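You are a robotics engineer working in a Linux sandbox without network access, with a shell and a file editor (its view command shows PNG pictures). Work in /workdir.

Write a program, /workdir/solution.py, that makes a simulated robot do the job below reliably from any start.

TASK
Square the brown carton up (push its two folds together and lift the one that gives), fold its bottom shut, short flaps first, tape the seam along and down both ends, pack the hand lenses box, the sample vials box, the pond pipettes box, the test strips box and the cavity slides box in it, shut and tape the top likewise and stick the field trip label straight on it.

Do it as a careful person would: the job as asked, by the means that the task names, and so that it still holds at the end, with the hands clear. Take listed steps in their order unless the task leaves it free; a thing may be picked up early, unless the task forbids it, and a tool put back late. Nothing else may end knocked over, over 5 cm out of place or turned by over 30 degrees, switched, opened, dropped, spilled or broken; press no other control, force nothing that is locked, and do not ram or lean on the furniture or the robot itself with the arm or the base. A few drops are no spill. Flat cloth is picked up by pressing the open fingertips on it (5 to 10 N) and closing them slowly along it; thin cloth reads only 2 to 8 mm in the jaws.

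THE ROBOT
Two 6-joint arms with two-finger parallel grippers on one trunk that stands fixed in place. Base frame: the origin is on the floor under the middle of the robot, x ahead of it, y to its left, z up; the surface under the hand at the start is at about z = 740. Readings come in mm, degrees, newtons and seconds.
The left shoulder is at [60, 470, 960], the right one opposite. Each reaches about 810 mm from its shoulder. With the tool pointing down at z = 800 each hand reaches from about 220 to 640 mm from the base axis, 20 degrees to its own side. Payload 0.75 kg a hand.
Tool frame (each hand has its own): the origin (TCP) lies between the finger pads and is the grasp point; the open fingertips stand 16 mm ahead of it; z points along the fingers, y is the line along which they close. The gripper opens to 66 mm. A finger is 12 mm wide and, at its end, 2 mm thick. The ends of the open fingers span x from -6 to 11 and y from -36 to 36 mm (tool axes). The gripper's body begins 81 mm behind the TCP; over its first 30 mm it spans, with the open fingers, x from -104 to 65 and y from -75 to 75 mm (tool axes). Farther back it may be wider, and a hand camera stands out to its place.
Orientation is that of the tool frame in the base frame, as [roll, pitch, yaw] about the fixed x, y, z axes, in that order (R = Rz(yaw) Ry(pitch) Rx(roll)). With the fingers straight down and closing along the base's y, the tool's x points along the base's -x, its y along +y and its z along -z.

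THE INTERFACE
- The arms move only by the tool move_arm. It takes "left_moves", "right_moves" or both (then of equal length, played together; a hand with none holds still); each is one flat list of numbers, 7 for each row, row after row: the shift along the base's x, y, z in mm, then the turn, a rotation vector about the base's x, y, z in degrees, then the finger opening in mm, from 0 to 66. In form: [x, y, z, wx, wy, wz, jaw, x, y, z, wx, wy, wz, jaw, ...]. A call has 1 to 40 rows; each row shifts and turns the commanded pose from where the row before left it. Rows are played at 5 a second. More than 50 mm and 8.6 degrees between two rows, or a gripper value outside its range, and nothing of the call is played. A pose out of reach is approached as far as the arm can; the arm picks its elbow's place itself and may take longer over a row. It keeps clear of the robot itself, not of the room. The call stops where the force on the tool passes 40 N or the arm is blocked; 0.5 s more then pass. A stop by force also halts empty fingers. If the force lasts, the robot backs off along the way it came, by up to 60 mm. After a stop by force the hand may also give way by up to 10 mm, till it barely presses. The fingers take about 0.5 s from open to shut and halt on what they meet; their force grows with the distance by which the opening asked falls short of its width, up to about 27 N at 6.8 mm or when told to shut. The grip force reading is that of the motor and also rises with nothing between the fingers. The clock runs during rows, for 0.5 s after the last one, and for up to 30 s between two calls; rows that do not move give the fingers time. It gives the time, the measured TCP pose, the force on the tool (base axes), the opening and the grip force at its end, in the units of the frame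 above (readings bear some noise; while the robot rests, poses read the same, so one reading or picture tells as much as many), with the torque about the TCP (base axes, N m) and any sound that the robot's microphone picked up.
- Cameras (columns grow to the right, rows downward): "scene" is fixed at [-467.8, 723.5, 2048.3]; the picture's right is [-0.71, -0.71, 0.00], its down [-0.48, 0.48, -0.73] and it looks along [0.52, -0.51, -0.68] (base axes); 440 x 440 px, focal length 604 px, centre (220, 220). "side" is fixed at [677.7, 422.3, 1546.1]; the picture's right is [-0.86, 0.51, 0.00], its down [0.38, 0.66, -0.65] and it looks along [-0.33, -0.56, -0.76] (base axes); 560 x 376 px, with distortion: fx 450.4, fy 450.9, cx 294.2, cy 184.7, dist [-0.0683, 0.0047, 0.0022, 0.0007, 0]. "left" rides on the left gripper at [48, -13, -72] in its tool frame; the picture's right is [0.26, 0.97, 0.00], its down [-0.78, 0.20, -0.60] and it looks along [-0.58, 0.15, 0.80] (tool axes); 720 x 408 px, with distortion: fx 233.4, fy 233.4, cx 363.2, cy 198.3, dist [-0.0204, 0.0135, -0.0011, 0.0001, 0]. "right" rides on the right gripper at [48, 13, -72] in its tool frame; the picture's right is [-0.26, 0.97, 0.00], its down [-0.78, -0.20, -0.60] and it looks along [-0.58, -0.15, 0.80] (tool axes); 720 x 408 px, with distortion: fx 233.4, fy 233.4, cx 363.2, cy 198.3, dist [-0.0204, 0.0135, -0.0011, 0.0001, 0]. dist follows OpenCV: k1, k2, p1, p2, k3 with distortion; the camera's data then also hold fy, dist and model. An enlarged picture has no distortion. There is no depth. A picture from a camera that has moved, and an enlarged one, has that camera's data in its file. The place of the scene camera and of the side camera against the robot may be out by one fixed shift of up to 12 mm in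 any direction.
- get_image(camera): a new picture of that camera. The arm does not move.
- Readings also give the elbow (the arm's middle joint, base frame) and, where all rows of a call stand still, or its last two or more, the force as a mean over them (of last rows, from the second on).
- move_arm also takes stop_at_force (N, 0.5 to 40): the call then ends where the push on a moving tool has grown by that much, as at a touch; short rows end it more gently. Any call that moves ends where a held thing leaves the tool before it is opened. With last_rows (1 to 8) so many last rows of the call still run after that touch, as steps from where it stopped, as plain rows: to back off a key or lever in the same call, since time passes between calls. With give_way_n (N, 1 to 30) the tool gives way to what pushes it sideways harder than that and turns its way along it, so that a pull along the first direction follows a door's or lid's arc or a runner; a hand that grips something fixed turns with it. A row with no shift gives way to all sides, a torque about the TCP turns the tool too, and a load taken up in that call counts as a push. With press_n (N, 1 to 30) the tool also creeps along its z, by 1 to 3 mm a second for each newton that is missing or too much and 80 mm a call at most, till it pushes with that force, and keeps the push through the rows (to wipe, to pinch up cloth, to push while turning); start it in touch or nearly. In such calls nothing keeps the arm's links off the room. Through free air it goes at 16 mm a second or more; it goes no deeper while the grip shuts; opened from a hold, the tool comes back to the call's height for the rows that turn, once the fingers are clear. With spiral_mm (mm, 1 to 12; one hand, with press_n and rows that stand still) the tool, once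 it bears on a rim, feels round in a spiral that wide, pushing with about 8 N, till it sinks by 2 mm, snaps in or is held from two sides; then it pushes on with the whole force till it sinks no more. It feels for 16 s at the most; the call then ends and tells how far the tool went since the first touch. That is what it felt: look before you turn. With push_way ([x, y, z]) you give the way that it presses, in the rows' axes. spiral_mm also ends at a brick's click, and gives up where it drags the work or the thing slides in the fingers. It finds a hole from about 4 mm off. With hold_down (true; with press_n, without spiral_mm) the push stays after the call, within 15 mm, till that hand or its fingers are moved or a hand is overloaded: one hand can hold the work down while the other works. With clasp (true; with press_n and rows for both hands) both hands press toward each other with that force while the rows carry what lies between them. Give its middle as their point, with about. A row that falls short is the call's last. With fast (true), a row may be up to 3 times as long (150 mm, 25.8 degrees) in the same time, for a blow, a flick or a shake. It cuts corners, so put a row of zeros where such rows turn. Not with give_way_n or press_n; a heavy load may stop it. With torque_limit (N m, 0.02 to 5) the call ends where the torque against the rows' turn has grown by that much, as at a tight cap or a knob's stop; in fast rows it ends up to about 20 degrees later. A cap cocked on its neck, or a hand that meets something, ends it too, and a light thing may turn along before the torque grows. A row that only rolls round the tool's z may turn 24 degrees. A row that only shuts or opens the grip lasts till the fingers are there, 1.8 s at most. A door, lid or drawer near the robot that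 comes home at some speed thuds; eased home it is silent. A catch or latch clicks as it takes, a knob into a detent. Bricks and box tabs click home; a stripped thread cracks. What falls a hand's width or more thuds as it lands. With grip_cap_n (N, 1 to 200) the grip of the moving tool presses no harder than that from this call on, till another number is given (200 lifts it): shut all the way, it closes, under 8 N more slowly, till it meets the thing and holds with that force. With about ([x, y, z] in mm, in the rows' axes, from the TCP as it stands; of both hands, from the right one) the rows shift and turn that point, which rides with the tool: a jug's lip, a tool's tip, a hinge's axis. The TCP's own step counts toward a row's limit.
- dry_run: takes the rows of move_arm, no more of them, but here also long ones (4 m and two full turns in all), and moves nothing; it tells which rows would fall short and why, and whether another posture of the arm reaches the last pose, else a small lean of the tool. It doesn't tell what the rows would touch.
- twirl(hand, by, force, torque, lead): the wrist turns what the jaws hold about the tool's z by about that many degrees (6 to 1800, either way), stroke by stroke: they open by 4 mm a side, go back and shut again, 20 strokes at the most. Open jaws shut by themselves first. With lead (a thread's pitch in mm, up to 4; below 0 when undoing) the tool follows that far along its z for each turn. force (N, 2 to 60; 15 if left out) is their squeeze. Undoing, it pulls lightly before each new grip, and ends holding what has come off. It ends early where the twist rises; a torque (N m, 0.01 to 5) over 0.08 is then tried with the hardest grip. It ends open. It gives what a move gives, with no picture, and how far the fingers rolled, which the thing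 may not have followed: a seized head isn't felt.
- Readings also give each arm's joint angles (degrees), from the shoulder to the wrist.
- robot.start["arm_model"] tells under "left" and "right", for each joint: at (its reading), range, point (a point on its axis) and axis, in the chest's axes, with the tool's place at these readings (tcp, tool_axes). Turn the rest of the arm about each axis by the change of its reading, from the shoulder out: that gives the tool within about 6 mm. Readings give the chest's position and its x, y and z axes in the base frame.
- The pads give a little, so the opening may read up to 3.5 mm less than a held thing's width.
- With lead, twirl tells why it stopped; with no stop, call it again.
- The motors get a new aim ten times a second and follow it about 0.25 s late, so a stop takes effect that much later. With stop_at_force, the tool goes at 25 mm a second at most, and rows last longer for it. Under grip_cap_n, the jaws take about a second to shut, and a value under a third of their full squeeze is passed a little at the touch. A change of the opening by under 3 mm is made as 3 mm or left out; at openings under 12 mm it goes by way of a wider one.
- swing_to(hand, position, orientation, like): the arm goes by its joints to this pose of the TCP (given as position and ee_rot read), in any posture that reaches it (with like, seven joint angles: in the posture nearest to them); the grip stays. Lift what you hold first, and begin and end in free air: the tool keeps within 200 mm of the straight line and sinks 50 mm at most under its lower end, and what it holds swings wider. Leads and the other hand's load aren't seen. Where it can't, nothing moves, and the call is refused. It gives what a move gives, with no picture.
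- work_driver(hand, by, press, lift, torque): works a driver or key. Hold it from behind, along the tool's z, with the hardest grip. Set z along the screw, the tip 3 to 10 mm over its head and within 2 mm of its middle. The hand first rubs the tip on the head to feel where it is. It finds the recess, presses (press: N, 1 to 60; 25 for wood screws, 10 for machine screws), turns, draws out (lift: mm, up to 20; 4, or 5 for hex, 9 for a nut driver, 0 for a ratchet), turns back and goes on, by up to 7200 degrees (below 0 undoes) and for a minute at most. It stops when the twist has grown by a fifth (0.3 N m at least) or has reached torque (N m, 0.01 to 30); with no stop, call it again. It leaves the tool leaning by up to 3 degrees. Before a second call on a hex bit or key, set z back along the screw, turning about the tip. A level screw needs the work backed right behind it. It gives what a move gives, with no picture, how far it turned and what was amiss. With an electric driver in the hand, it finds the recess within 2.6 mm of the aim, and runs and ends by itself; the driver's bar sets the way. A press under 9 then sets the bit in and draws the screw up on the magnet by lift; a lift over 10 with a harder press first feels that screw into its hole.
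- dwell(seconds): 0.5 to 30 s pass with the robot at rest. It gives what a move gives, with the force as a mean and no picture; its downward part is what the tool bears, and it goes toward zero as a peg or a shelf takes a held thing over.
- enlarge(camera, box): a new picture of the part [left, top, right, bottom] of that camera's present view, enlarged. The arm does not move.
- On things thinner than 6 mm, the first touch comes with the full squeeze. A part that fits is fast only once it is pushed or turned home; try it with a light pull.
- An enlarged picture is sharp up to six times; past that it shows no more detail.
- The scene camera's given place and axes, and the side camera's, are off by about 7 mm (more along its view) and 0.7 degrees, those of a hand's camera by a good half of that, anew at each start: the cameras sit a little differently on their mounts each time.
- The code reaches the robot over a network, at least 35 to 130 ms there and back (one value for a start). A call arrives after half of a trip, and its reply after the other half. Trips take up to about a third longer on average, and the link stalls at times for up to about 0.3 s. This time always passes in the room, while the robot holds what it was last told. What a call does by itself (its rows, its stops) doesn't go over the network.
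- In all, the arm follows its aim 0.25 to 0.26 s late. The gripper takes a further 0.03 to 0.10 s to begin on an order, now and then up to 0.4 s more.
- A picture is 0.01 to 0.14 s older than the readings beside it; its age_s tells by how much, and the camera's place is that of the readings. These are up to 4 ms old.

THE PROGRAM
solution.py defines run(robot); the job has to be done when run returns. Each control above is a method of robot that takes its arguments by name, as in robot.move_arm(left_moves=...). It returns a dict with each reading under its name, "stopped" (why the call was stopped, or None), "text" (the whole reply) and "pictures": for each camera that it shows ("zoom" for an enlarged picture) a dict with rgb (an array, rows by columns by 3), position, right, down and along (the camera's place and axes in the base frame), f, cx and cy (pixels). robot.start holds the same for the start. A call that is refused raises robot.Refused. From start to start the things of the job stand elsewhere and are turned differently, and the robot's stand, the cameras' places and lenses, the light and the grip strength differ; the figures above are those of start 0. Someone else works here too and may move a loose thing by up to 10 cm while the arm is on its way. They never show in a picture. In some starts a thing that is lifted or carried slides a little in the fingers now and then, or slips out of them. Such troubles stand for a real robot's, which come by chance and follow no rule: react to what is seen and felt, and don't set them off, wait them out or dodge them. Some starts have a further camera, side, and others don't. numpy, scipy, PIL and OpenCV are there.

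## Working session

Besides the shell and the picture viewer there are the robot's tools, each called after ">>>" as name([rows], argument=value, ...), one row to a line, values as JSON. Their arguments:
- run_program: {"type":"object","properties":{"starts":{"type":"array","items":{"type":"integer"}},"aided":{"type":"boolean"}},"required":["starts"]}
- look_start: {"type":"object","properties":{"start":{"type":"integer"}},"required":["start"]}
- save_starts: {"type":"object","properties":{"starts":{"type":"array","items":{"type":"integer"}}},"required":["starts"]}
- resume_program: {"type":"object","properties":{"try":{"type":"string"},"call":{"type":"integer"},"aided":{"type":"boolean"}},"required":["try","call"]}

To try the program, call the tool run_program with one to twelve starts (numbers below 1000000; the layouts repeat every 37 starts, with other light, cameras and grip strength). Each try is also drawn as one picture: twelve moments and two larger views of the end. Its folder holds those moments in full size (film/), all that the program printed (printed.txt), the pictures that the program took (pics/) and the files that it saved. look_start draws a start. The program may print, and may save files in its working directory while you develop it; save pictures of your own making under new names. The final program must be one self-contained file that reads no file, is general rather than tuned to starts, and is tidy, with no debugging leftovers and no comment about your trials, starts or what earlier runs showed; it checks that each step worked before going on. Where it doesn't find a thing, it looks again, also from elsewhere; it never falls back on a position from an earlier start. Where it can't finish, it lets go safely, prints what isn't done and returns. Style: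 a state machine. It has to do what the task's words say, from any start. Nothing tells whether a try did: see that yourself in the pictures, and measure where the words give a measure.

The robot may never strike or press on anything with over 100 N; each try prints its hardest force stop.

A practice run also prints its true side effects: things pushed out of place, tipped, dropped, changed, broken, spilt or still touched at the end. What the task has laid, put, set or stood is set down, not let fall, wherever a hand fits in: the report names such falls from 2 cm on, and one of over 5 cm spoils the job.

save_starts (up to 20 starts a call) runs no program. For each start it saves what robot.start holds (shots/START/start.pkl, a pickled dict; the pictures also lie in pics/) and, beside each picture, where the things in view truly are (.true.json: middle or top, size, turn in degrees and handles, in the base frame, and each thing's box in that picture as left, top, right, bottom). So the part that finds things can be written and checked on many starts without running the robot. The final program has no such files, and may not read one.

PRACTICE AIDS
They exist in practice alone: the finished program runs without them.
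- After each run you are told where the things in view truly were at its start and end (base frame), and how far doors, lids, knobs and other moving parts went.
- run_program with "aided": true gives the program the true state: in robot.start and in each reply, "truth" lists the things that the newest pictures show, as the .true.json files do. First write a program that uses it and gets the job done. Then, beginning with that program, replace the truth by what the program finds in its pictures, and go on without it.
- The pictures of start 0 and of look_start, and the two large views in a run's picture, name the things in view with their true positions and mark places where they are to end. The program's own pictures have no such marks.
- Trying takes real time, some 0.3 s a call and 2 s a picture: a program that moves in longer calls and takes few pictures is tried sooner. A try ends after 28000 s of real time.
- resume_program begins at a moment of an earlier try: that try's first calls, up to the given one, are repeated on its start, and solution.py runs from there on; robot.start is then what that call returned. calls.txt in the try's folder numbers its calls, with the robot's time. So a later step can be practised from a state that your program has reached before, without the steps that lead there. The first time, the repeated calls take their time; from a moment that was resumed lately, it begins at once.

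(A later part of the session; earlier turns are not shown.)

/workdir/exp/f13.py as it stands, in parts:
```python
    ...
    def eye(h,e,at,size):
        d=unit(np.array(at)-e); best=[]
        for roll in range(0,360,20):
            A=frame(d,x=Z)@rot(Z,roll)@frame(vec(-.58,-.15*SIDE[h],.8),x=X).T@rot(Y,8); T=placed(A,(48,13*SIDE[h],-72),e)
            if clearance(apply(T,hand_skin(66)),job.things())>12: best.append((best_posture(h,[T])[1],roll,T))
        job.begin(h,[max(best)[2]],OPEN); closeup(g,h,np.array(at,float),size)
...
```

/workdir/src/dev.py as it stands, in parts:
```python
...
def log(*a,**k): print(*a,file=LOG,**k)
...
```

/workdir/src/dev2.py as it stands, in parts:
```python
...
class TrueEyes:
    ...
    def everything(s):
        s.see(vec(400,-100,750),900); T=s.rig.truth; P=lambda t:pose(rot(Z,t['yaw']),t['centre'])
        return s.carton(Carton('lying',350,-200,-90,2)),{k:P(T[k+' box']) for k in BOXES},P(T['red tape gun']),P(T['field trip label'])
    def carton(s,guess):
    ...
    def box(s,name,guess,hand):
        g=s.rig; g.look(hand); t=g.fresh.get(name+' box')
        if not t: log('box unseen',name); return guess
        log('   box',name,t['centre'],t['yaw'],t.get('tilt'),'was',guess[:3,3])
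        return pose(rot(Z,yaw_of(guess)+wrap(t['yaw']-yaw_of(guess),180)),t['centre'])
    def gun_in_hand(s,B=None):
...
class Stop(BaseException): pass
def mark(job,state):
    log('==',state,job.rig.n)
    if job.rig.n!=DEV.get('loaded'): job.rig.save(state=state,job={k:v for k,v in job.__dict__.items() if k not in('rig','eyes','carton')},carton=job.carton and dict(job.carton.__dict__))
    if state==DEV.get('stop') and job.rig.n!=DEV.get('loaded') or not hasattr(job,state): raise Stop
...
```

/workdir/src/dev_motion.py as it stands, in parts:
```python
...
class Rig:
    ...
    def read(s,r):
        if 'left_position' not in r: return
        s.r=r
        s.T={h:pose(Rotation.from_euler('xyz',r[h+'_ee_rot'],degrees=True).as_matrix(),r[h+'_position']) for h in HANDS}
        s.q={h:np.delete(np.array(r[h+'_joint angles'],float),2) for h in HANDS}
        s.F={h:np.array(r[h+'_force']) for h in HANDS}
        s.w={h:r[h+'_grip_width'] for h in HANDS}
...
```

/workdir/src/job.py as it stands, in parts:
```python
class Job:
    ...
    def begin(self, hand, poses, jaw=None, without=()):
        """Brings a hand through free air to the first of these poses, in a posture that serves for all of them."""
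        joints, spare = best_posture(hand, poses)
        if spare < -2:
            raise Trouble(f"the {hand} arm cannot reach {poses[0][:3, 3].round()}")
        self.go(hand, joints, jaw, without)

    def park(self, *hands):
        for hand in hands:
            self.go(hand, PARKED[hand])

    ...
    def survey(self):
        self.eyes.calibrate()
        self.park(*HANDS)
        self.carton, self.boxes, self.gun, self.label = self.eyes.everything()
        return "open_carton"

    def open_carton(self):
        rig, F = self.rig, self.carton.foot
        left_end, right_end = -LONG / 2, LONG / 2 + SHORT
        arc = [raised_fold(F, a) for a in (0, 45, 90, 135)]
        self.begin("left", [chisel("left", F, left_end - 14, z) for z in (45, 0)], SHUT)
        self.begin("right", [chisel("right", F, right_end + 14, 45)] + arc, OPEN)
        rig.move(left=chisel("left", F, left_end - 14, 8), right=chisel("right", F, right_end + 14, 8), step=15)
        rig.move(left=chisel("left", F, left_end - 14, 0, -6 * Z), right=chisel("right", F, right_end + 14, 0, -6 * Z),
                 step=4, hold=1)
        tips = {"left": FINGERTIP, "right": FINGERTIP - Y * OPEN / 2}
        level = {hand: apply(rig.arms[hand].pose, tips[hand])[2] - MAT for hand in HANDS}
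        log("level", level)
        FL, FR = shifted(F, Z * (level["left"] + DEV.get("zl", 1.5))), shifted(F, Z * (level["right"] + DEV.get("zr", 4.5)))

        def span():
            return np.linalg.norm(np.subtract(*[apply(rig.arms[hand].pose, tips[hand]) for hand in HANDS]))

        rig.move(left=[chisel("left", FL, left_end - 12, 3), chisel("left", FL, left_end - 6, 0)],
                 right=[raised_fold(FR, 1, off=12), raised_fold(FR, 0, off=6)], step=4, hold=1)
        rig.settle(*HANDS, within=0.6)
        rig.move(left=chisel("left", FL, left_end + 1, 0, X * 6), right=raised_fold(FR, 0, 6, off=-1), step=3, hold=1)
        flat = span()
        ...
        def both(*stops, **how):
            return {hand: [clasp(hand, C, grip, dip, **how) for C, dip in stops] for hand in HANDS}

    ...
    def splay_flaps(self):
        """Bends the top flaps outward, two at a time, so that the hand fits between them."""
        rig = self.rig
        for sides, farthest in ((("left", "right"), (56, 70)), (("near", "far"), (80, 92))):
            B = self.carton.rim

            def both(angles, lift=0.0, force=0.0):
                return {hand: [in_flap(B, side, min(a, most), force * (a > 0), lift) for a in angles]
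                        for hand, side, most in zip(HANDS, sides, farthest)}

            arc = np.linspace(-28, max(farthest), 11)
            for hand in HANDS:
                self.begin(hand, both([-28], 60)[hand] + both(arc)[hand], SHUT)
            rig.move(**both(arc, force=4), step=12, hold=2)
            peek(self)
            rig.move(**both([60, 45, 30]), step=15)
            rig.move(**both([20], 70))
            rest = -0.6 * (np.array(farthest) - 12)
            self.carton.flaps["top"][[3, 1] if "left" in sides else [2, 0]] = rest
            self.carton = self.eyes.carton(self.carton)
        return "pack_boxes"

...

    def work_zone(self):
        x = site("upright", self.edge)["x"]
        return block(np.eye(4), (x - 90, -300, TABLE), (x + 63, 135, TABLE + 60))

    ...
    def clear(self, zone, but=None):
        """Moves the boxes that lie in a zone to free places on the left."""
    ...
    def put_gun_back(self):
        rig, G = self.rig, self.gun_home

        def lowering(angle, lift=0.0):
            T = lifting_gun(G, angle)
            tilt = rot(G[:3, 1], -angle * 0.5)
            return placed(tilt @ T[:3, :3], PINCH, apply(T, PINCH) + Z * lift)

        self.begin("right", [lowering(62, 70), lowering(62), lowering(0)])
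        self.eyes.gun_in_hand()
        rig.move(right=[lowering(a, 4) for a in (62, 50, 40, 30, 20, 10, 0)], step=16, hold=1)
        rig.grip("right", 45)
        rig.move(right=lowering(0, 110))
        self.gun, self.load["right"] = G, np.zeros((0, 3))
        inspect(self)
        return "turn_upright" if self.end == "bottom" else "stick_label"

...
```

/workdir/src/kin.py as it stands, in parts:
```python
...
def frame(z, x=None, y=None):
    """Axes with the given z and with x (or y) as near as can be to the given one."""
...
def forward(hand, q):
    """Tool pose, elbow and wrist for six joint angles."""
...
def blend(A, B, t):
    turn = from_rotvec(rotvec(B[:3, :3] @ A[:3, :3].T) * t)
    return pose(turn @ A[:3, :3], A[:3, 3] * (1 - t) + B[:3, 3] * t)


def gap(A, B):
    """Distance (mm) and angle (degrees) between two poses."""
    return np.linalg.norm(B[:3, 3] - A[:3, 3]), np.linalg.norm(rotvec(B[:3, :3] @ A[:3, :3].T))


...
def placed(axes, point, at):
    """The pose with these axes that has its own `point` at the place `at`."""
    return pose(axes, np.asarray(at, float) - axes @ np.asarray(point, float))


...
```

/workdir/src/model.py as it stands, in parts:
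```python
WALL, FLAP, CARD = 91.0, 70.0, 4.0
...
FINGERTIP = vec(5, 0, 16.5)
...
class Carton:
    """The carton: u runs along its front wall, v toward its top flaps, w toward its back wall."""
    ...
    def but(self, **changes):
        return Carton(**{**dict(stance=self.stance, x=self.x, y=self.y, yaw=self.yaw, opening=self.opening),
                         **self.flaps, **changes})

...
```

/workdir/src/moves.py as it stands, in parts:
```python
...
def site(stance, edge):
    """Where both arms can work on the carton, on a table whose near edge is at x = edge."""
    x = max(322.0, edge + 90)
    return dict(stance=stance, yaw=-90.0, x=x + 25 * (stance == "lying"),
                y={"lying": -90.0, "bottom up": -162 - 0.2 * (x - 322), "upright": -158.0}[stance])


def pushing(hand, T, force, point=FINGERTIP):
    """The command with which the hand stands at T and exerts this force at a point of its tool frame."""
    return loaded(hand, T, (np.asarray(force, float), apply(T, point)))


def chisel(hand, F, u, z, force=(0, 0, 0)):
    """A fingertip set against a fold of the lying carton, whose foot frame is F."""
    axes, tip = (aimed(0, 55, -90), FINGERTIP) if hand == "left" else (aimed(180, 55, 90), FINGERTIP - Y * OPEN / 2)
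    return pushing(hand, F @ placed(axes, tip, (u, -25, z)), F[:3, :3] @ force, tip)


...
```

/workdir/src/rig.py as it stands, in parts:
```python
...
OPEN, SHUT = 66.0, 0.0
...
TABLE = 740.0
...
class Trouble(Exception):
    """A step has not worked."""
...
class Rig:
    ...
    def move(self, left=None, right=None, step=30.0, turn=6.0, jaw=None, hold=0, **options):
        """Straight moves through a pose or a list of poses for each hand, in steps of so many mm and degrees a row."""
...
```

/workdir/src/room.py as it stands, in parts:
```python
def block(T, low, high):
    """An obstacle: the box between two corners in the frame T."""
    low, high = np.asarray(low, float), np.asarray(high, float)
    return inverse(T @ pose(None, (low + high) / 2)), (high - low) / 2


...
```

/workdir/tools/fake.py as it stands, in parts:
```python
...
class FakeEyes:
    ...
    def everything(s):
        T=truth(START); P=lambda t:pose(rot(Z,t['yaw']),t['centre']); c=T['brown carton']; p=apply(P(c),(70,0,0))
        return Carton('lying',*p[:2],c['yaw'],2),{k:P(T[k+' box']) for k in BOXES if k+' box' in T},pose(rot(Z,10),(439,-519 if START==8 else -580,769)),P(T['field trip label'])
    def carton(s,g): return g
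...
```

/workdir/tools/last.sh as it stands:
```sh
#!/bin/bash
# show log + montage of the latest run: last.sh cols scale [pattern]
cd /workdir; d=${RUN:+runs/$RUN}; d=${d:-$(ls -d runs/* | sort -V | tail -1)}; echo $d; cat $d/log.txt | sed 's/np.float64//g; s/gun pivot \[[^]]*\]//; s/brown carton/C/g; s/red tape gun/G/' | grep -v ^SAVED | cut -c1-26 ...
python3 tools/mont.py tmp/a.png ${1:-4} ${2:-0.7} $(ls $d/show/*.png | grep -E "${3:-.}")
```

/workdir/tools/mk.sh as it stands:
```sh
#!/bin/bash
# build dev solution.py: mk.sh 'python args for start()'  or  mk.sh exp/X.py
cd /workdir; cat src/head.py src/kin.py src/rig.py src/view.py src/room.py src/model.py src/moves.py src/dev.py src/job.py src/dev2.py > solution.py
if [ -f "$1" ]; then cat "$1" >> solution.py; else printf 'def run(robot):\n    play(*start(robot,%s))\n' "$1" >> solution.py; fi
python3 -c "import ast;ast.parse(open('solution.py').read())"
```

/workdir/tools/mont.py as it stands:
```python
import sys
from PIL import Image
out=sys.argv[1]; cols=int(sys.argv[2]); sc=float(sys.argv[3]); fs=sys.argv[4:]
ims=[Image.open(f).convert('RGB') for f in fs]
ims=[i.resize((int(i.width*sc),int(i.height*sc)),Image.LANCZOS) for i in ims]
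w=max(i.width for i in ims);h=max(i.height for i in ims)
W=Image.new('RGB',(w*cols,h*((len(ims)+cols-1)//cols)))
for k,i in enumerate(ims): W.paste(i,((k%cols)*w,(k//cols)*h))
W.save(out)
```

View /workdir/tmp/a.png

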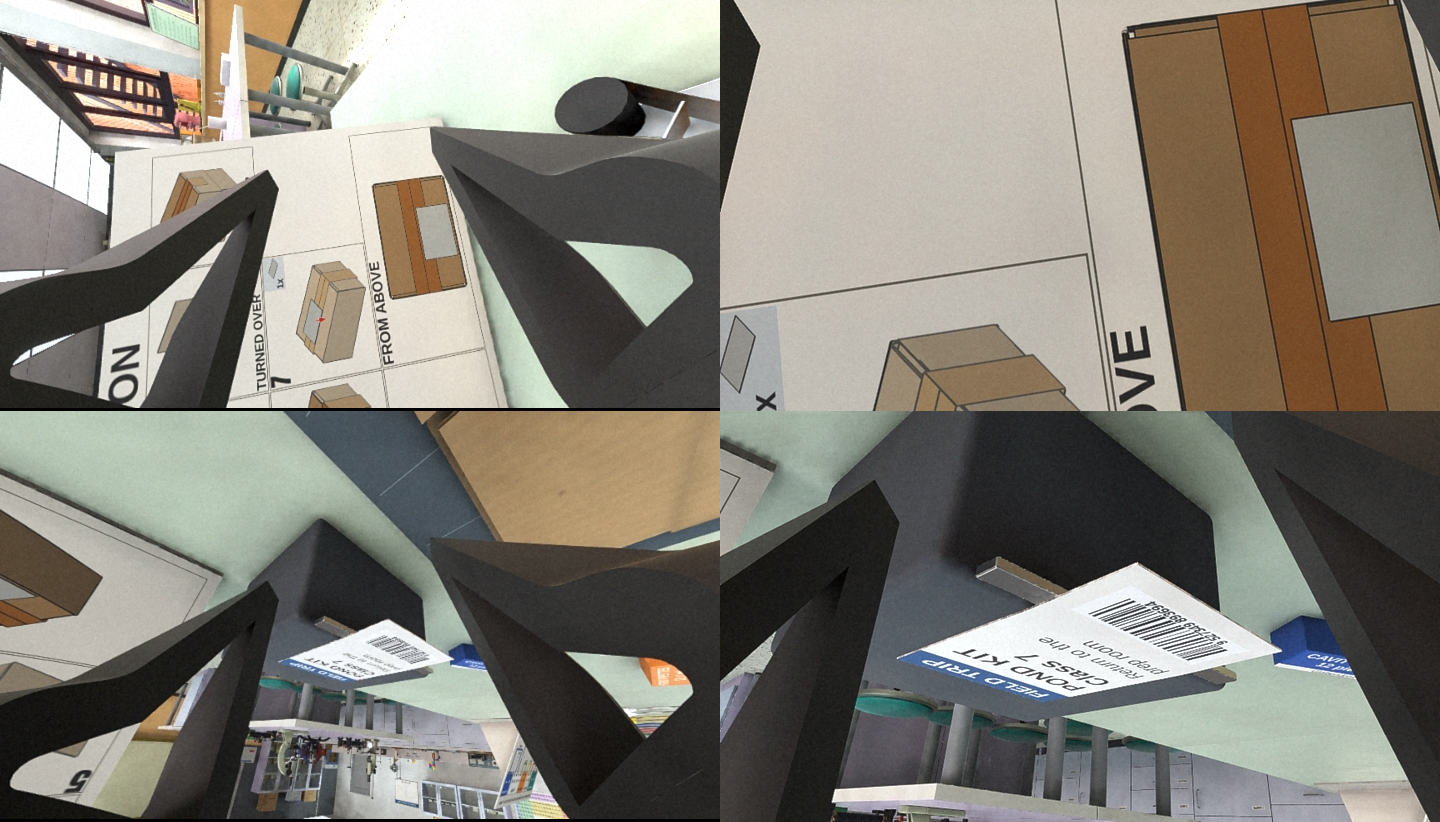

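```bash
cd /workdir
python3 - <<'E'
p='src/moves.py'; s=open(p).read()
s=s.replace('"lying": -90.0, "bottom up"','"lying": -195.0, "bottom up"')
s=s.replace('''def chisel(''','''def on_flat_carton(F, z=0.0, force=0.0):
    """The open right fingertips, upright on the middle of the flat carton whose foot frame is F."""
    return pushing("right", F @ placed(frame(-Z, x=-Y), FINGERTIP, (82, 0, 2 * CARD + 2 + z)), -force * Z)


def chisel(''',1)
open(p,'w').write(s)
p='src/job.py'; s=open(p).read()
s=s.replace('''self.eyes.everything()
        return "open_carton"
''','''self.eyes.everything()
        return "clear_site"

    def clear_site(self):
        self.clear(self.work_zone(150))
        self.park("left")
        return "drag_carton"

    def drag_carton(self):
        """Slides the flat carton to where both hands can get at its folds."""
        rig, goal = self.rig, self.carton.but(**site("lying", self.edge))
        for _ in range(4):
            distance, turn = gap(self.carton.pose, goal.pose)
            if distance < 18 and turn < 5:
                return "open_carton"
            F, G = self.carton.foot, goal.foot
            way = [on_flat_carton(blend(F, G, t), force=8) for t in np.linspace(0, 1, 6)]
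            self.begin("right", [on_flat_carton(F, 70)] + way, OPEN)
            rig.move(right=[on_flat_carton(F, 10), way[0]], step=12, hold=1)
            rig.move(right=way[1:], step=10, turn=3, hold=1)
            rig.move(right=[on_flat_carton(G), on_flat_carton(G, 90)])
            self.carton = self.eyes.carton(goal)
        raise Trouble("the flat carton does not follow the hand")
''')
s=s.replace('''    def work_zone(self):
        x = site("upright", self.edge)["x"]
        return block(np.eye(4), (x - 90, -300, TABLE), (x + 63, 135, TABLE + 60))''','''    def work_zone(self, beyond=63):
        x = site("upright", self.edge)["x"]
        return block(np.eye(4), (x - 90, -300, TABLE - 20), (x + beyond, 135, TABLE + 60))''')
s=s.replace("rig.move(**both(arc, force=4), step=12, hold=2)","rig.move(**both(arc, force=3), step=12, hold=2)")
open(p,'w').write(s)
p='src/dev2.py'; s=open(p).read()
s=s.replace("""        return s.carton(Carton('lying',350,-200,-90,2)),""","""        return s.carton(Carton('lying',350,-200,-90,2)),""")
open(p,'w').write(s)
E
sed -i 's/^        inspect(self)$//' src/job.py
for s in 8 18 21; do python3 tools/fake.py $s 2>&1 | grep -v "^level\|^span\|^tip\|^low\|^(" | tr '\n' ' ' | cut -c1-1500; echo; done
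```

```text
    {'left': array([ 99, 999]), 'right': array([ 99, 999])} t0 == survey     {'left': array([ 46., 299.]), 'right': array([ 46., 301.])} t2 == clear_site    put hand lenses [-0.1  0.  -2. ]    put sample vials [-0.   0.  -2.1]     {'left': array([20., 44.]), 'right': array([ 99, 999])} t47 == drag_carton     {'left': array([ 99, 999]), 'right': array([35., 68.])} t55 == open_carton     {'left': array([17., 42.]), 'right': array([29., 43.])} t84 == stand_bottom_up     {'left': array([24., 39.]), 'right': array([30., 22.])} t103 == brace_carton     {'left': array([ 99, 999]), 'right': array([27., 32.])} t120 == fold_short_flaps     {'left': array([24., 53.]), 'right': array([ 35., 174.])} t140 == fold_long_flaps     {'left': array([14., 78.]), 'right': array([31., 80.])} t174 == fetch_gun     {'left': array([ 99, 999]), 'right': array([27., 49.])} t198 == tape_seam == put_gun_back     {'left': array([ 99, 999]), 'right': array([27., 94.])} t251 == turn_upright     {'left': array([13., 23.]), 'right': array([-0., 17.])} t285 == splay_flaps     {'left': array([17., 56.]), 'right': array([10., 57.])} t317 == pack_boxes    put hand lenses [-0.1  0.  -2. ]    put hand lenses [ 0.  -0.1 -2. ]     {'left': array([24., 37.]), 'right': array([ 9., 41.])} t362 == pack_boxes    put sample vials [-0.1  0.1 -2. ]    put sample vials [-0.1  0.  -2. ]     {'left': array([28., 38.]), 'right': array([ 9., 43.])} t406 == pack_boxes    put pond pipettes [ 0.   0.1 -2. ]    put pond pipettes [-0. 

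    {'left': array([ 99, 999]), 'right': array([ 99, 999])} t0 == survey     {'left': array([ 46., 299.]), 'right': array([ 46., 301.])} t2 == clear_site    put hand lenses [-0.1  0.  -2.1]    put sample vials [-0.1  0.  -2. ]     {'left': array([14., 69.]), 'right': array([ 99, 999])} t39 == drag_carton     {'left': array([ 99, 999]), 'right': array([32., 73.])} t49 == open_carton     {'left': array([17., 42.]), 'right': array([29., 55.])} t79 == stand_bottom_up     {'left': array([24., 39.]), 'right': array([30., 33.])} t97 == brace_carton     {'left': array([ 99, 999]), 'right': array([27., 46.])} t115 == fold_short_flaps     {'left': array([24., 48.]), 'right': array([ 35., 187.])} t134 == fold_long_flaps     {'left': array([14., 78.]), 'right': array([31., 87.])} t168 == fetch_gun     {'left': array([ 99, 999]), 'right': array([26., 50.])} t192 == tape_seam == put_gun_back     {'left': array([ 99, 999]), 'right': array([30., 95.])} t246 == turn_upright     {'left': array([13., 20.]), 'right': array([-0., 17.])} t280 == splay_flaps     {'left': array([17., 56.]), 'right': array([10., 78.])} t312 == pack_boxes    put hand lenses [-0.1  0.  -2. ]    put hand lenses [ 0.  -0.1 -2. ]     {'left': array([26., 37.]), 'right': array([ 9., 41.])} t356 == pack_boxes    put sample vials [-0.1  0.1 -2. ]    put sample vials [-0.1  0.  -2. ]     {'left': array([28., 38.]), 'right': array([ 9., 43.])} t400 == pack_boxes    put pond pipettes [ 0.   0.1 -2. ]    put pond pipettes [-0. -

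    {'left': array([ 99, 999]), 'right': array([ 99, 999])} t0 == survey     {'left': array([ 46., 299.]), 'right': array([ 46., 301.])} t2 == clear_site    put hand lenses [-0.1  0.1 -2. ]    put test strips [-0.1  0.1 -2. ]    put cavity slides [-0. -0. -2.]     {'left': array([11., 43.]), 'right': array([ 99, 999])} t58 == drag_carton     {'left': array([ 99, 999]), 'right': array([30., 90.])} t67 == open_carton     {'left': array([17., 42.]), 'right': array([29., 55.])} t96 == stand_bottom_up     {'left': array([24., 39.]), 'right': array([30., 33.])} t114 == brace_carton     {'left': array([ 99, 999]), 'right': array([27., 46.])} t132 == fold_short_flaps     {'left': array([24., 55.]), 'right': array([ 35., 179.])} t152 == fold_long_flaps     {'left': array([14., 78.]), 'right': array([31., 87.])} t186 == fetch_gun     {'left': array([ 99, 999]), 'right': array([26., 50.])} t209 == tape_seam == put_gun_back     {'left': array([ 99, 999]), 'right': array([30., 95.])} t263 == turn_upright     {'left': array([13., 23.]), 'right': array([-0., 17.])} t297 == splay_flaps     {'left': array([17., 56.]), 'right': array([10., 78.])} t330 == pack_boxes    put hand lenses [-0.1  0.  -2. ]    put hand lenses [ 0.  -0.1 -2. ]     {'left': array([28., 37.]), 'right': array([ 9., 41.])} t374 == pack_boxes    put sample vials [-0.1  0.1 -2. ]    put sample vials [-0.1  0.  -2. ]     {'left': array([ 5., 38.]), 'right': array([ 9., 43.])} t419 == pack_boxes    put pond pipettes [ 0.   0.
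```

```bash
cd /workdir && python3 - <<'E'
p='src/dev2.py'; s=open(p).read()
s=s.replace("        log('   box',name,t['centre'],t['yaw'],t.get('tilt'),'was',guess[:3,3])\n","        if np.linalg.norm(guess[:3,3]-t['centre'])>8: log('   box',name,t['centre'],t['yaw'],t.get('tilt'),'was',guess[:3,3])\n")
s=s.replace("def mark(job,state):\n    log('==',state,job.rig.n)","def mark(job,state):\n    log('==',state,job.rig.n,'t%.0f'%getattr(job.rig,'reply',{}).get('time_s',0))")
open(p,'w').write(s)
E
cat > tools/ends.sh <<'E'
#!/bin/bash
# last lines of the logs of the latest N runs: ends.sh N lines [grep pattern]
cd /workdir; for d in $(ls -d runs/* | sort -V | tail -$1); do echo "#### $d"; grep -v ^SAVED $d/log.txt | grep -E "${3:-.}" | sed 's/np.float64//g; s/gun pivot \[[^]]*\]//; s/brown carton/C/g; s/red tape gun/G/' | tail -${2:-6} | cut -c1-230; grep -A40 Traceback $d/printed.txt | tail -4; done
E
chmod +x tools/ends.sh; rm -rf runs/0[0-5]*/pics runs/06*/pics runs/07[1-6]*/pics; tools/mk.sh ""
```

```text
(no output)
```

>>> run_program(starts=[8,18,21,24], aided=true)

```text
start 8: the program ran to its end; ended at 231 s after 145 calls; force stops 0; side effects: pond box back bottom is still touched; pond box front bottom is still touched; picture: runs/082_start8/film.png
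truly, at the start (base frame, mm): brown carton middle [390.0, -133.0, 743.0], turned -90.0 degrees; hand lenses box middle [283.0, 62.0, 756.0], turned -134.0 degrees; brown carton inside top [350.0, -133.0, 815.0], turned -90.0 degrees; sample vials box middle [438.0, 75.0, 757.0], turned 179.0 degrees; pond pipettes box middle [421.0, 240.0, 754.0], turned -88.0 degrees; test strips box middle [286.0, 250.0, 753.0], turned -109.0 degrees; cavity slides box middle [590.0, 115.0, 751.0], turned 120.0 degrees; field trip label middle [598.0, -108.0, 815.0], turned -90.0 degrees; brown carton back wall middle [390.0, -273.0, 752.0], turned to 178.0 degrees (shut 90.0, open 0.0); brown carton back top flap middle [471.0, -273.0, 752.0], turned to 0.0 degrees (shut 90.0, open 0.0); brown carton front top flap middle [471.0, -133.0, 743.0], turned to 0.0 degrees (shut 90.0, open 0.0); brown carton left wall middle [390.0, -98.0, 750.0], turned to 2.0 degrees (shut 90.0, open 0.0); brown carton back bottom flap middle [309.0, -273.0, 752.0], turned to 0.0 degrees (shut 90.0, open 0.0); brown carton left top flap middle [467.0, -98.0, 750.0], turned to 0.0 degrees (shut 90.0, open 0.0); brown carton front bottom flap middle [309.0, -133.0, 743.0], turned to 0.0 degrees (shut 90.0, open 0.0); brown carton left bottom flap middle [313.0, -98.0, 750.0], turned to 0.0 degrees (shut 90.0, open 0.0)
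truly, at the end (base frame, mm): brown carton middle [270.0, -140.0, 861.0], turned -106.0 degrees; hand lenses box middle [318.0, 351.0, 756.0], turned -25.0 degrees; brown carton inside top [337.0, -161.0, 904.0], turned -106.0 degrees; sample vials box middle [518.0, 311.0, 757.0], turned -19.0 degrees; pond pipettes box middle [421.0, 240.0, 754.0], turned -88.0 degrees; test strips box middle [286.0, 250.0, 753.0], turned -109.0 degrees; cavity slides box middle [590.0, 115.0, 751.0], turned 120.0 degrees; field trip label middle [598.0, -108.0, 815.0], turned -90.0 degrees; brown carton front bottom flap middle [272.0, -144.0, 942.0], turned to 11.0 degrees (shut 90.0, open 0.0); brown carton right bottom flap middle [317.0, -231.0, 913.0], turned to 74.7 degrees (shut 90.0, open 0.0); brown carton back bottom flap middle [397.0, -179.0, 948.0], turned to 11.4 degrees (shut 90.0, open 0.0); brown carton left bottom flap middle [356.0, -91.0, 918.0], turned to 74.7 degrees (shut 90.0, open 0.0); brown carton right wall middle [310.0, -263.0, 861.0], turned to 89.9 degrees (shut 90.0, open 0.0); brown carton left wall middle [369.0, -57.0, 868.0], turned to 89.9 degrees (shut 90.0, open 0.0); brown carton back wall middle [409.0, -180.0, 868.0], turned to 90.1 degrees (shut 90.0, open 0.0); brown carton front top flap middle [279.0, -139.0, 780.0], turned to 5.9 degrees (shut 90.0, open 0.0)
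truly, parts that move: brown carton back wall turns from 90 (shut) to 0 (open) degrees: 178 at the start, 45 to 178 on the way, 90.1 at the end; brown carton back top flap turns from 90 (shut) to 0 (open) degrees: 0 at the start, -0.1 to 10.7 on the way, 0.9 at the end; brown carton front top flap turns from 90 (shut) to 0 (open) degrees: 0 at the start, -5 to 6.4 on the way, 5.9 at the end; brown carton left wall turns from 90 (shut) to 0 (open) degrees: 2 at the start, 2 to 135 on the way, 89.9 at the end; brown carton back bottom flap turns from 90 (shut) to 0 (open) degrees: 0 at the start, -0.6 to 12 on the way, 11.4 at the end; brown carton left top flap turns from 90 (shut) to 0 (open) degrees: 0 at the start, 0 to 0 on the way, 0 at the end; brown carton front bottom flap turns from 90 (shut) to 0 (open) degrees: 0 at the start, -7 to 35.1 on the way, 11 at the end; brown carton left bottom flap turns from 90 (shut) to 0 (open) degrees: 0 at the start, -0.6 to 105.1 on the way, 74.7 at the end

start 18: the program ran to its end; ended at 511 s after 299 calls; force stops 0; side effects: none; picture: runs/082_start18/film.png
truly, at the start (base frame, mm): brown carton middle [394.0, -146.0, 743.0], turned -53.0 degrees; hand lenses box middle [337.0, 88.0, 756.0], turned -1.0 degrees; brown carton inside top [362.0, -170.0, 815.0], turned -53.0 degrees; sample vials box middle [476.0, 81.0, 757.0], turned 60.0 degrees; pond pipettes box middle [401.0, 225.0, 754.0], turned -112.0 degrees; test strips box middle [293.0, 188.0, 753.0], turned -129.0 degrees; cavity slides box middle [528.0, 201.0, 751.0], turned 95.0 degrees; field trip label middle [653.0, -79.0, 815.0], turned -111.0 degrees; brown carton left bottom flap middle [311.0, -165.0, 750.0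], turned to 0.0 degrees (shut 90.0, open 0.0); brown carton left wall middle [372.0, -118.0, 750.0], turned to 2.0 degrees (shut 90.0, open 0.0); brown carton front bottom flap middle [329.0, -195.0, 743.0], turned to 0.0 degrees (shut 90.0, open 0.0); brown carton left top flap middle [434.0, -71.0, 750.0], turned to 0.0 degrees (shut 90.0, open 0.0); brown carton front top flap middle [458.0, -97.0, 743.0], turned to 0.0 degrees (shut 90.0, open 0.0); brown carton back bottom flap middle [413.0, -306.0, 752.0], turned to 0.0 degrees (shut 90.0, open 0.0); brown carton back wall middle [478.0, -257.0, 752.0], turned to 178.0 degrees (shut 90.0, open 0.0); brown carton back top flap middle [543.0, -208.0, 752.0], turned to 0.0 degrees (shut 90.0, open 0.0)
truly, at the end (base frame, mm): brown carton middle [393.0, -112.0, 789.0], turned -91.0 degrees; hand lenses box middle [330.0, -63.0, 765.0], turned -2.0 degrees; brown carton inside top [322.0, -111.0, 750.0], turned -91.0 degrees; sample vials box middle [323.0, -133.0, 765.0], turned -2.0 degrees; pond pipettes box middle [401.0, 225.0, 754.0], turned -112.0 degrees; test strips box middle [313.0, 150.0, 753.0], turned -128.0 degrees; cavity slides box middle [528.0, 201.0, 751.0], turned 95.0 degrees; field trip label middle [653.0, -79.0, 815.0], turned -111.0 degrees; brown carton back top flap middle [228.0, -116.0, 863.0], turned to -39.0 degrees (shut 90.0, open 0.0); brown carton front top flap middle [421.0, -112.0, 857.0], turned to -50.8 degrees (shut 90.0, open 0.0); brown carton right top flap middle [321.0, -244.0, 858.0], turned to -39.8 degrees (shut 90.0, open 0.0); brown carton back wall middle [250.0, -116.0, 789.0], turned to 92.8 degrees (shut 90.0, open 0.0); brown carton right wall middle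 [320.0, -221.0, 789.0], turned to 87.2 degrees (shut 90.0, open 0.0); brown carton left top flap middle [323.0, 11.0, 862.0], turned to -29.9 degrees (shut 90.0, open 0.0); brown carton front bottom flap middle [358.0, -111.0, 743.0], turned to 90.2 degrees (shut 90.0, open 0.0); brown carton back bottom flap middle [285.0, -117.0, 744.0], turned to 89.8 degrees (shut 90.0, open 0.0)
truly, parts that move: brown carton left bottom flap turns from 90 (shut) to 0 (open) degrees: 0 at the start, -0.5 to 105.5 on the way, 89.8 at the end; brown carton left wall turns from 90 (shut) to 0 (open) degrees: 2 at the start, 2 to 135 on the way, 87.2 at the end; brown carton front bottom flap turns from 90 (shut) to 0 (open) degrees: 0 at the start, -5.7 to 90.3 on the way, 90.2 at the end; brown carton left top flap turns from 90 (shut) to 0 (open) degrees: 0 at the start, -60.8 to 0 on the way, -29.9 at the end; brown carton front top flap turns from 90 (shut) to 0 (open) degrees: 0 at the start, -99.9 to 3.3 on the way, -50.8 at the end; brown carton back bottom flap turns from 90 (shut) to 0 (open) degrees: 0 at the start, -0.8 to 89.8 on the way, 89.8 at the end; brown carton back wall turns from 90 (shut) to 0 (open) degrees: 178 at the start, 45 to 178 on the way, 92.8 at the end; brown carton back top flap turns from 90 (shut) to 0 (open) degrees: 0 at the start, -77.6 to 9.1 on the way, -39 at the end

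start 21: the program ran to its end; ended at 153 s after 101 calls; force stops 0; side effects: none; picture: runs/082_start21/film.png
truly, at the start (base frame, mm): brown carton middle [363.0, -167.0, 743.0], turned -118.0 degrees; hand lenses box middle [294.0, 125.0, 756.0], turned 173.0 degrees; brown carton inside top [328.0, -148.0, 815.0], turned -118.0 degrees; sample vials box middle [587.0, 192.0, 757.0], turned 113.0 degrees; pond pipettes box middle [318.0, 249.0, 754.0], turned -74.0 degrees; test strips box middle [502.0, 106.0, 753.0], turned -4.0 degrees; cavity slides box middle [415.0, 109.0, 751.0], turned -78.0 degrees; field trip label middle [611.0, -61.0, 815.0], turned -94.0 degrees; brown carton left bottom flap middle [311.0, -100.0, 750.0], turned to 0.0 degrees (shut 90.0, open 0.0); brown carton left wall middle [379.0, -136.0, 750.0], turned to 2.0 degrees (shut 90.0, open 0.0); brown carton front bottom flap middle [291.0, -129.0, 743.0], turned to 0.0 degrees (shut 90.0, open 0.0); brown carton left top flap middle [448.0, -172.0, 750.0], turned to 0.0 degrees (shut 90.0, open 0.0); brown carton front top flap middle [435.0, -205.0, 743.0], turned to 0.0 degrees (shut 90.0, open 0.0); brown carton back bottom flap middle [226.0, -253.0, 752.0], turned to 0.0 degrees (shut 90.0, open 0.0); brown carton back wall middle [298.0, -291.0, 752.0], turned to 178.0 degrees (shut 90.0, open 0.0); brown carton right bottom flap middle [213.0, -285.0, 746.0], turned to -0.0 degrees (shut 90.0, open 0.0)
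truly, at the end (base frame, mm): brown carton middle [358.0, -124.0, 743.0], turned -99.0 degrees; hand lenses box middle [441.0, 226.0, 756.0], turned -32.0 degrees; brown carton inside top [318.0, -118.0, 815.0], turned -99.0 degrees; sample vials box middle [587.0, 192.0, 757.0], turned 113.0 degrees; pond pipettes box middle [318.0, 249.0, 754.0], turned -74.0 degrees; test strips box middle [480.0, 308.0, 753.0], turned -21.0 degrees; cavity slides box middle [359.0, 349.0, 751.0], turned -22.0 degrees; field trip label middle [611.0, -61.0, 815.0], turned -94.0 degrees; brown carton back wall middle [336.0, -263.0, 752.0], turned to 178.0 degrees (shut 90.0, open 0.0); brown carton back top flap middle [417.0, -275.0, 752.0], turned to 0.0 degrees (shut 90.0, open 0.0); brown carton right wall middle [331.0, -298.0, 746.0], turned to 2.0 degrees (shut 90.0, open 0.0); brown carton back bottom flap middle [256.0, -250.0, 752.0], turned to 0.0 degrees (shut 90.0, open 0.0); brown carton front top flap middle [438.0, -137.0, 743.0], turned to 0.0 degrees (shut 90.0, open 0.0); brown carton right top flap middle [408.0, -309.0, 746.0], turned to -0.0 degrees (shut 90.0, open 0.0); brown carton left wall middle [363.0, -90.0, 750.0], turned to 2.0 degrees (shut 90.0, open 0.0); brown carton front bottom flap middle [277.0, -112.0, 743.0], turned to 0.0 degrees (shut 90.0, open 0.0)
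truly, parts that move: brown carton left bottom flap turns from 90 (shut) to 0 (open) degrees: 0 at the start, 0 to 0 on the way, 0 at the end; brown carton left wall turns from 90 (shut) to 0 (open) degrees: 2 at the start, 2 to 2 on the way, 2 at the end; brown carton front bottom flap turns from 90 (shut) to 0 (open) degrees: 0 at the start, 0 to 0 on the way, 0 at the end; brown carton left top flap turns from 90 (shut) to 0 (open) degrees: 0 at the start, 0 to 0 on the way, 0 at the end; brown carton front top flap turns from 90 (shut) to 0 (open) degrees: 0 at the start, 0 to 0 on the way, 0 at the end; brown carton back bottom flap turns from 90 (shut) to 0 (open) degrees: 0 at the start, 0 to 0 on the way, 0 at the end; brown carton back wall turns from 90 (shut) to 0 (open) degrees: 178 at the start, 178 to 178 on the way, 178 at the end; brown carton right bottom flap turns from 90 (shut) to 0 (open) degrees: -0 at the start, -0 to -0 on the way, -0 at the end

start 24: the program ran to its end; ended at 114 s after 68 calls; force stops 0; side effects: none; picture: runs/082_start24/film.png
truly, at the start (base frame, mm): brown carton middle [365.0, -126.0, 743.0], turned -98.0 degrees; hand lenses box middle [345.0, 168.0, 756.0], turned -35.0 degrees; brown carton inside top [325.0, -121.0, 815.0], turned -98.0 degrees; sample vials box middle [367.0, 62.0, 758.0], turned 82.0 degrees; pond pipettes box middle [400.0, 298.0, 754.0], turned 165.0 degrees; test strips box middle [228.0, 116.0, 753.0], turned -122.0 degrees; cavity slides box middle [550.0, 163.0, 751.0], turned 166.0 degrees; field trip label middle [555.0, -47.0, 815.0], turned -96.0 degrees; brown carton left wall middle [370.0, -92.0, 750.0], turned to 2.0 degrees (shut 90.0, open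 0.0); brown carton back wall middle [344.0, -265.0, 752.0], turned to 178.0 degrees (shut 90.0, open 0.0); brown carton front top flap middle [445.0, -138.0, 743.0], turned to 0.0 degrees (shut 90.0, open 0.0); brown carton left top flap middle [446.0, -103.0, 750.0], turned to 0.0 degrees (shut 90.0, open 0.0); brown carton back top flap middle [425.0, -277.0, 752.0], turned to 0.0 degrees (shut 90.0, open 0.0); brown carton front bottom flap middle [284.0, -114.0, 743.0], turned to 0.0 degrees (shut 90.0, open 0.0); brown carton left bottom flap middle [293.0, -80.0, 750.0], turned to 0.0 degrees (shut 90.0, open 0.0); brown carton back bottom flap middle [264.0, -253.0, 752.0], turned to 0.0 degrees (shut 90.0, open 0.0)
truly, at the end (base frame, mm): brown carton middle [365.0, -126.0, 743.0], turned -98.0 degrees; hand lenses box middle [317.0, 186.0, 756.0], turned -46.0 degrees; brown carton inside top [325.0, -121.0, 815.0], turned -98.0 degrees; sample vials box middle [366.0, 61.0, 758.0], turned 82.0 degrees; pond pipettes box middle [400.0, 298.0, 754.0], turned 165.0 degrees; test strips box middle [228.0, 116.0, 753.0], turned -122.0 degrees; cavity slides box middle [550.0, 163.0, 751.0], turned 166.0 degrees; field trip label middle [555.0, -47.0, 815.0], turned -96.0 degrees; brown carton left bottom flap middle [293.0, -80.0, 750.0], turned to 0.0 degrees (shut 90.0, open 0.0); brown carton front bottom flap middle [284.0, -114.0, 743.0], turned to 0.0 degrees (shut 90.0, open 0.0); brown carton left wall middle [370.0, -92.0, 750.0], turned to 2.0 degrees (shut 90.0, open 0.0); brown carton left top flap middle [446.0, -103.0, 750.0], turned to 0.0 degrees (shut 90.0, open 0.0); red tape gun middle [378.0, -518.0, 769.0], turned 15.0 degrees; brown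 carton front top flap middle [445.0, -138.0, 743.0], turned to 0.0 degrees (shut 90.0, open 0.0); brown carton back bottom flap middle [264.0, -253.0, 752.0], turned to 0.0 degrees (shut 90.0, open 0.0); brown carton right top flap middle [416.0, -311.0, 746.0], turned to -0.0 degrees (shut 90.0, open 0.0)
truly, parts that move: brown carton left wall turns from 90 (shut) to 0 (open) degrees: 2 at the start, 2 to 2 on the way, 2 at the end; brown carton back wall turns from 90 (shut) to 0 (open) degrees: 178 at the start, 178 to 178 on the way, 178 at the end; brown carton front top flap turns from 90 (shut) to 0 (open) degrees: 0 at the start, 0 to 0 on the way, 0 at the end; brown carton left top flap turns from 90 (shut) to 0 (open) degrees: 0 at the start, 0 to 0 on the way, 0 at the end; brown carton back top flap turns from 90 (shut) to 0 (open) degrees: 0 at the start, 0 to 0 on the way, 0 at the end; brown carton front bottom flap turns from 90 (shut) to 0 (open) degrees: 0 at the start, 0 to 0 on the way, 0 at the end; brown carton left bottom flap turns from 90 (shut) to 0 (open) degrees: 0 at the start, 0 to 0 on the way, 0 at the end; brown carton back bottom flap turns from 90 (shut) to 0 (open) degrees: 0 at the start, 0 to 0 on the way, 0 at the end
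```

```bash
cd /workdir; tools/ends.sh 4 22 "==|TROUBLE|CARTON|heard|stopped|span|level"
```

```text
#### runs/082_start8
== survey 0 t0
   CARTON lying [ 390. -203.  -90.] open 2.0 res [0.5 0.1 0.1] dz 0.1
== clear_site 36 t0
== drag_carton 62 t102
   CARTON lying [ 353.9 -194.5  -90.4] open 2.0 res [1.1 0.5 0.6] dz 0.2
== open_carton 68 t0
level {'left': (0.9316483343402524), 'right': (0.8368201865509945)}
span 349.763305583121 349.63876340643316
span 346.9643712407387
span 337.34127452963764
   CARTON lying [ 351.6 -135.4  -92.4] open 77.3 res [1.5 0.5 0.4] dz 0.2
== stand_bottom_up 92 t0
   CARTON bottom up [ 323.3 -160.1  -90.3] open 89.7 res [0.3 0.5 1. ] dz -0.4
== brace_carton 104 t0
   CARTON bottom up [ 319.5 -161.   -89.1] open 83.2 res [0.5 0.5 1. ] dz -0.4
== fold_short_flaps 115 t0
   CARTON bottom up [ 318.1 -149.5  -88. ] open 87.4 res [0.6 0.9 1. ] dz -0.5
== fold_long_flaps 132 t0
143 t231 r p[ 373.9 -263.2  950.7] e[ 30.5 -13.4  36. ] F[-1.  2.  2.] w15.1 stopped in row 13 (right hand): the arm was blocked; the commanded pose is now the measured one
TROUBLE dev: stopped
#### runs/082_start18
== fetch_gun 158 t0
== tape_seam 171 t275
177 t287 r p[ 314.1  -22.7 1095.4] e[-5.4  7.2 -4.9] F[ -7. -13. -15.] w22.7  heard=rip
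179 t289 r p[ 310.8  -41.1 1133.3] e[-7.8  9.7 -8.7] F[11. 26.  7.] w22.7  heard=rip
181 t294 r p[ 310.   -90.6 1152.1] e[ 0.8  0.  -0.8] F[ 8. 11.  8.] w21.8  heard=rip, rip
186 t307 r p[ 300.7 -456.6 1005.5] e[-0.7  0.2 -1.9] F[-3.  6. -1.] w22.4  heard=rip, rip, rip, rip
190 t312 r p[ 295.4 -490.9  970.2] e[ 0.4 -4.4 -3.5] F[ 1. -5.  1.] w21.8  heard=rip
192 t314 r p[ 297.5 -471.9  990.3] e[ 1.5 -9.5  5. ] F[  1. -18.   6.] w22.7  heard=rip
196 t322 r p[ 297.7 -377.2 1153.4] e[ 1.  -1.3 -6.5] F[ -6.  -1. -12.] w21.8  heard=snap
== put_gun_back 200 t0
== turn_upright 205 t335
   CARTON bottom up [ 343.1 -129.9  -78.4] open 87.3 res [0.9 1.1 1. ] dz -0.5
   CARTON upright [ 322.3 -157.3  -93.5] open 87.2 res [0.4 0.5 2. ] dz 1.1
== splay_flaps 222 t0
   CARTON upright [ 322.6 -150.3  -92.6] open 87.2 res [0.7 0.6 2. ] dz 1.0
   CARTON upright [ 324.3 -145.6  -92.5] open 87.2 res [1.3 0.4 1.9] dz 1.0
== pack_boxes 240 t0
   CARTON upright [ 320.1 -142.9  -91.3] open 87.2 res [1.1 1.1 1.8] dz 0.8
== pack_boxes 269 t0
   CARTON upright [ 321.7 -114.   -90.9] open 87.2 res [0.7 0.6 1.8] dz 0.9
== pack_boxes 297 t0
TROUBLE no hand can take the pond pipettes box
#### runs/082_start21
== survey 0 t0
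   CARTON lying [ 330.5 -228.8 -117.8] open 2.0 res [0.9 1.  0.6] dz 0.3
== clear_site 36 t0
== drag_carton 75 t122
   CARTON lying [ 346.6 -196.1 -105.3] open 2.0 res [0.4 0.5 0.6] dz 0.2
   CARTON lying [ 346.9 -194.1 -100.8] open 2.0 res [1.1 0.4 0.6] dz 0.3
   CARTON lying [ 346.8 -193.8  -98.8] open 2.0 res [1.1 0.5 0.6] dz 0.3
   CARTON lying [ 347.1 -193.6  -98.7] open 2.0 res [1.1 0.6 0.6] dz 0.2
TROUBLE the flat carton does not follow the hand
#### runs/082_start24
== survey 0 t0
   CARTON lying [ 354.7 -195.7  -98.5] open 2.0 res [1.  0.5 0.1] dz 0.1
== clear_site 36 t0
TROUBLE the test strips box is not in the jaws
```

```bash
cd /workdir && RUN=082_start8 tools/last.sh 4 0.65 "01[0-9][0-9]_side" | tail -22
```

```text
   TRUTH {'C': ([352.0, -120.0, 743.0], -92.0, 0)} Bb=0 Bt=0 Bw=103 Fb=0 Lb=0 Lt=0 Lw=77 Rb=-0 Rt=-0 Rw=77
   CARTON lying [ 351.6 -135.4  -92.4] open 77.3 res [1.5 0.5 0.4] dz 0.2
== stand_bottom_up 92 t0
   TRUTH {'C': ([253.0, -160.0, 863.0], -90.0, 89)} Bb=0 Bw=90 Lb=0 Lt=0 Lw=90 Rb=-0 Rt=-0 Rw=90
   TRUTH {'C': ([251.0, -160.0, 858.0], -90.0, 90)} Bb=0 Bw=90 Lb=0 Lt=0 Lw=90 Rb=-0 Rt=-0 Rw=90
   CARTON bottom up [ 323.3 -160.1  -90.3] open 89.7 res [0.3 0.5 1. ] dz -0.4
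== brace_carton 104 t0
   TRUTH {'C': ([257.0, -159.0, 858.0], -87.0, 89)} Bb=0 Bw=98 Fb=-7 Ft=2 Lb=52 Lt=0 Lw=82 Rb=-0
   TRUTH {'C': ([248.0, -154.0, 858.0], -89.0, 90)} Bb=0 Bt=1 Bw=97 Fb=-1 Lb=24 Lt=0 Lw=83 Rb=-0
   CARTON bottom up [ 319.5 -161.   -89.1] open 83.2 res [0.5 0.5 1. ] dz -0.4
== fold_short_flaps 115 t0
   TRUTH {'C': ([247.0, -156.0, 858.0], -88.0, 90)} Bb=0 Bw=93 Fb=-1 Lb=63 Lt=0 Lw=87 Rb=39 Rw=87
   TRUTH {'C': ([246.0, -156.0, 858.0], -88.0, 90)} Bb=0 Bt=0 Bw=93 Fb=-1 Lb=105 Lt=0 Lw=87 Rb=100 Rw=87
tip [  1.   21.7 -24.8]
   TRUTH {'C': ([246.0, -149.0, 858.0], -88.0, 90)} Bb=-0 Bt=0 Bw=92 Fb=-1 Lb=104 Lt=0 Lw=88 Rb=112 Rw=88
   TRUTH {'C': ([246.0, -149.0, 858.0], -88.0, 90)} Bb=-1 Bt=0 Bw=93 Fb=-1 Ft=1 Lb=89 Lw=87 Rb=112 Rw=87
   CARTON bottom up [ 318.1 -149.5  -88. ] open 87.4 res [0.6 0.9 1. ] dz -0.5
== fold_long_flaps 132 t0
   TRUTH {'C': ([265.0, -147.0, 858.0], -91.0, 90)} Bb=12 Bt=11 Bw=90 Fb=35 Ft=-5 Lb=86 Lw=90 Rb=113 Rw=90
143 t231 r p[ 373.9 -263.2  950.7] e[ 30.5 -13.4  36. ] F[-1.  2.  2.] w15.1 stopped in row 13 (right hand): the arm was blocked; the commanded pose is now the measured one
TROUBLE dev: stopped
   TRUTH {'C': ([270.0, -140.0, 861.0], -106.0, 87)} Bb=11 Bw=90 Fb=11 Ft=6 Lb=75 Lw=90 Rb=75 Rw=90
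```

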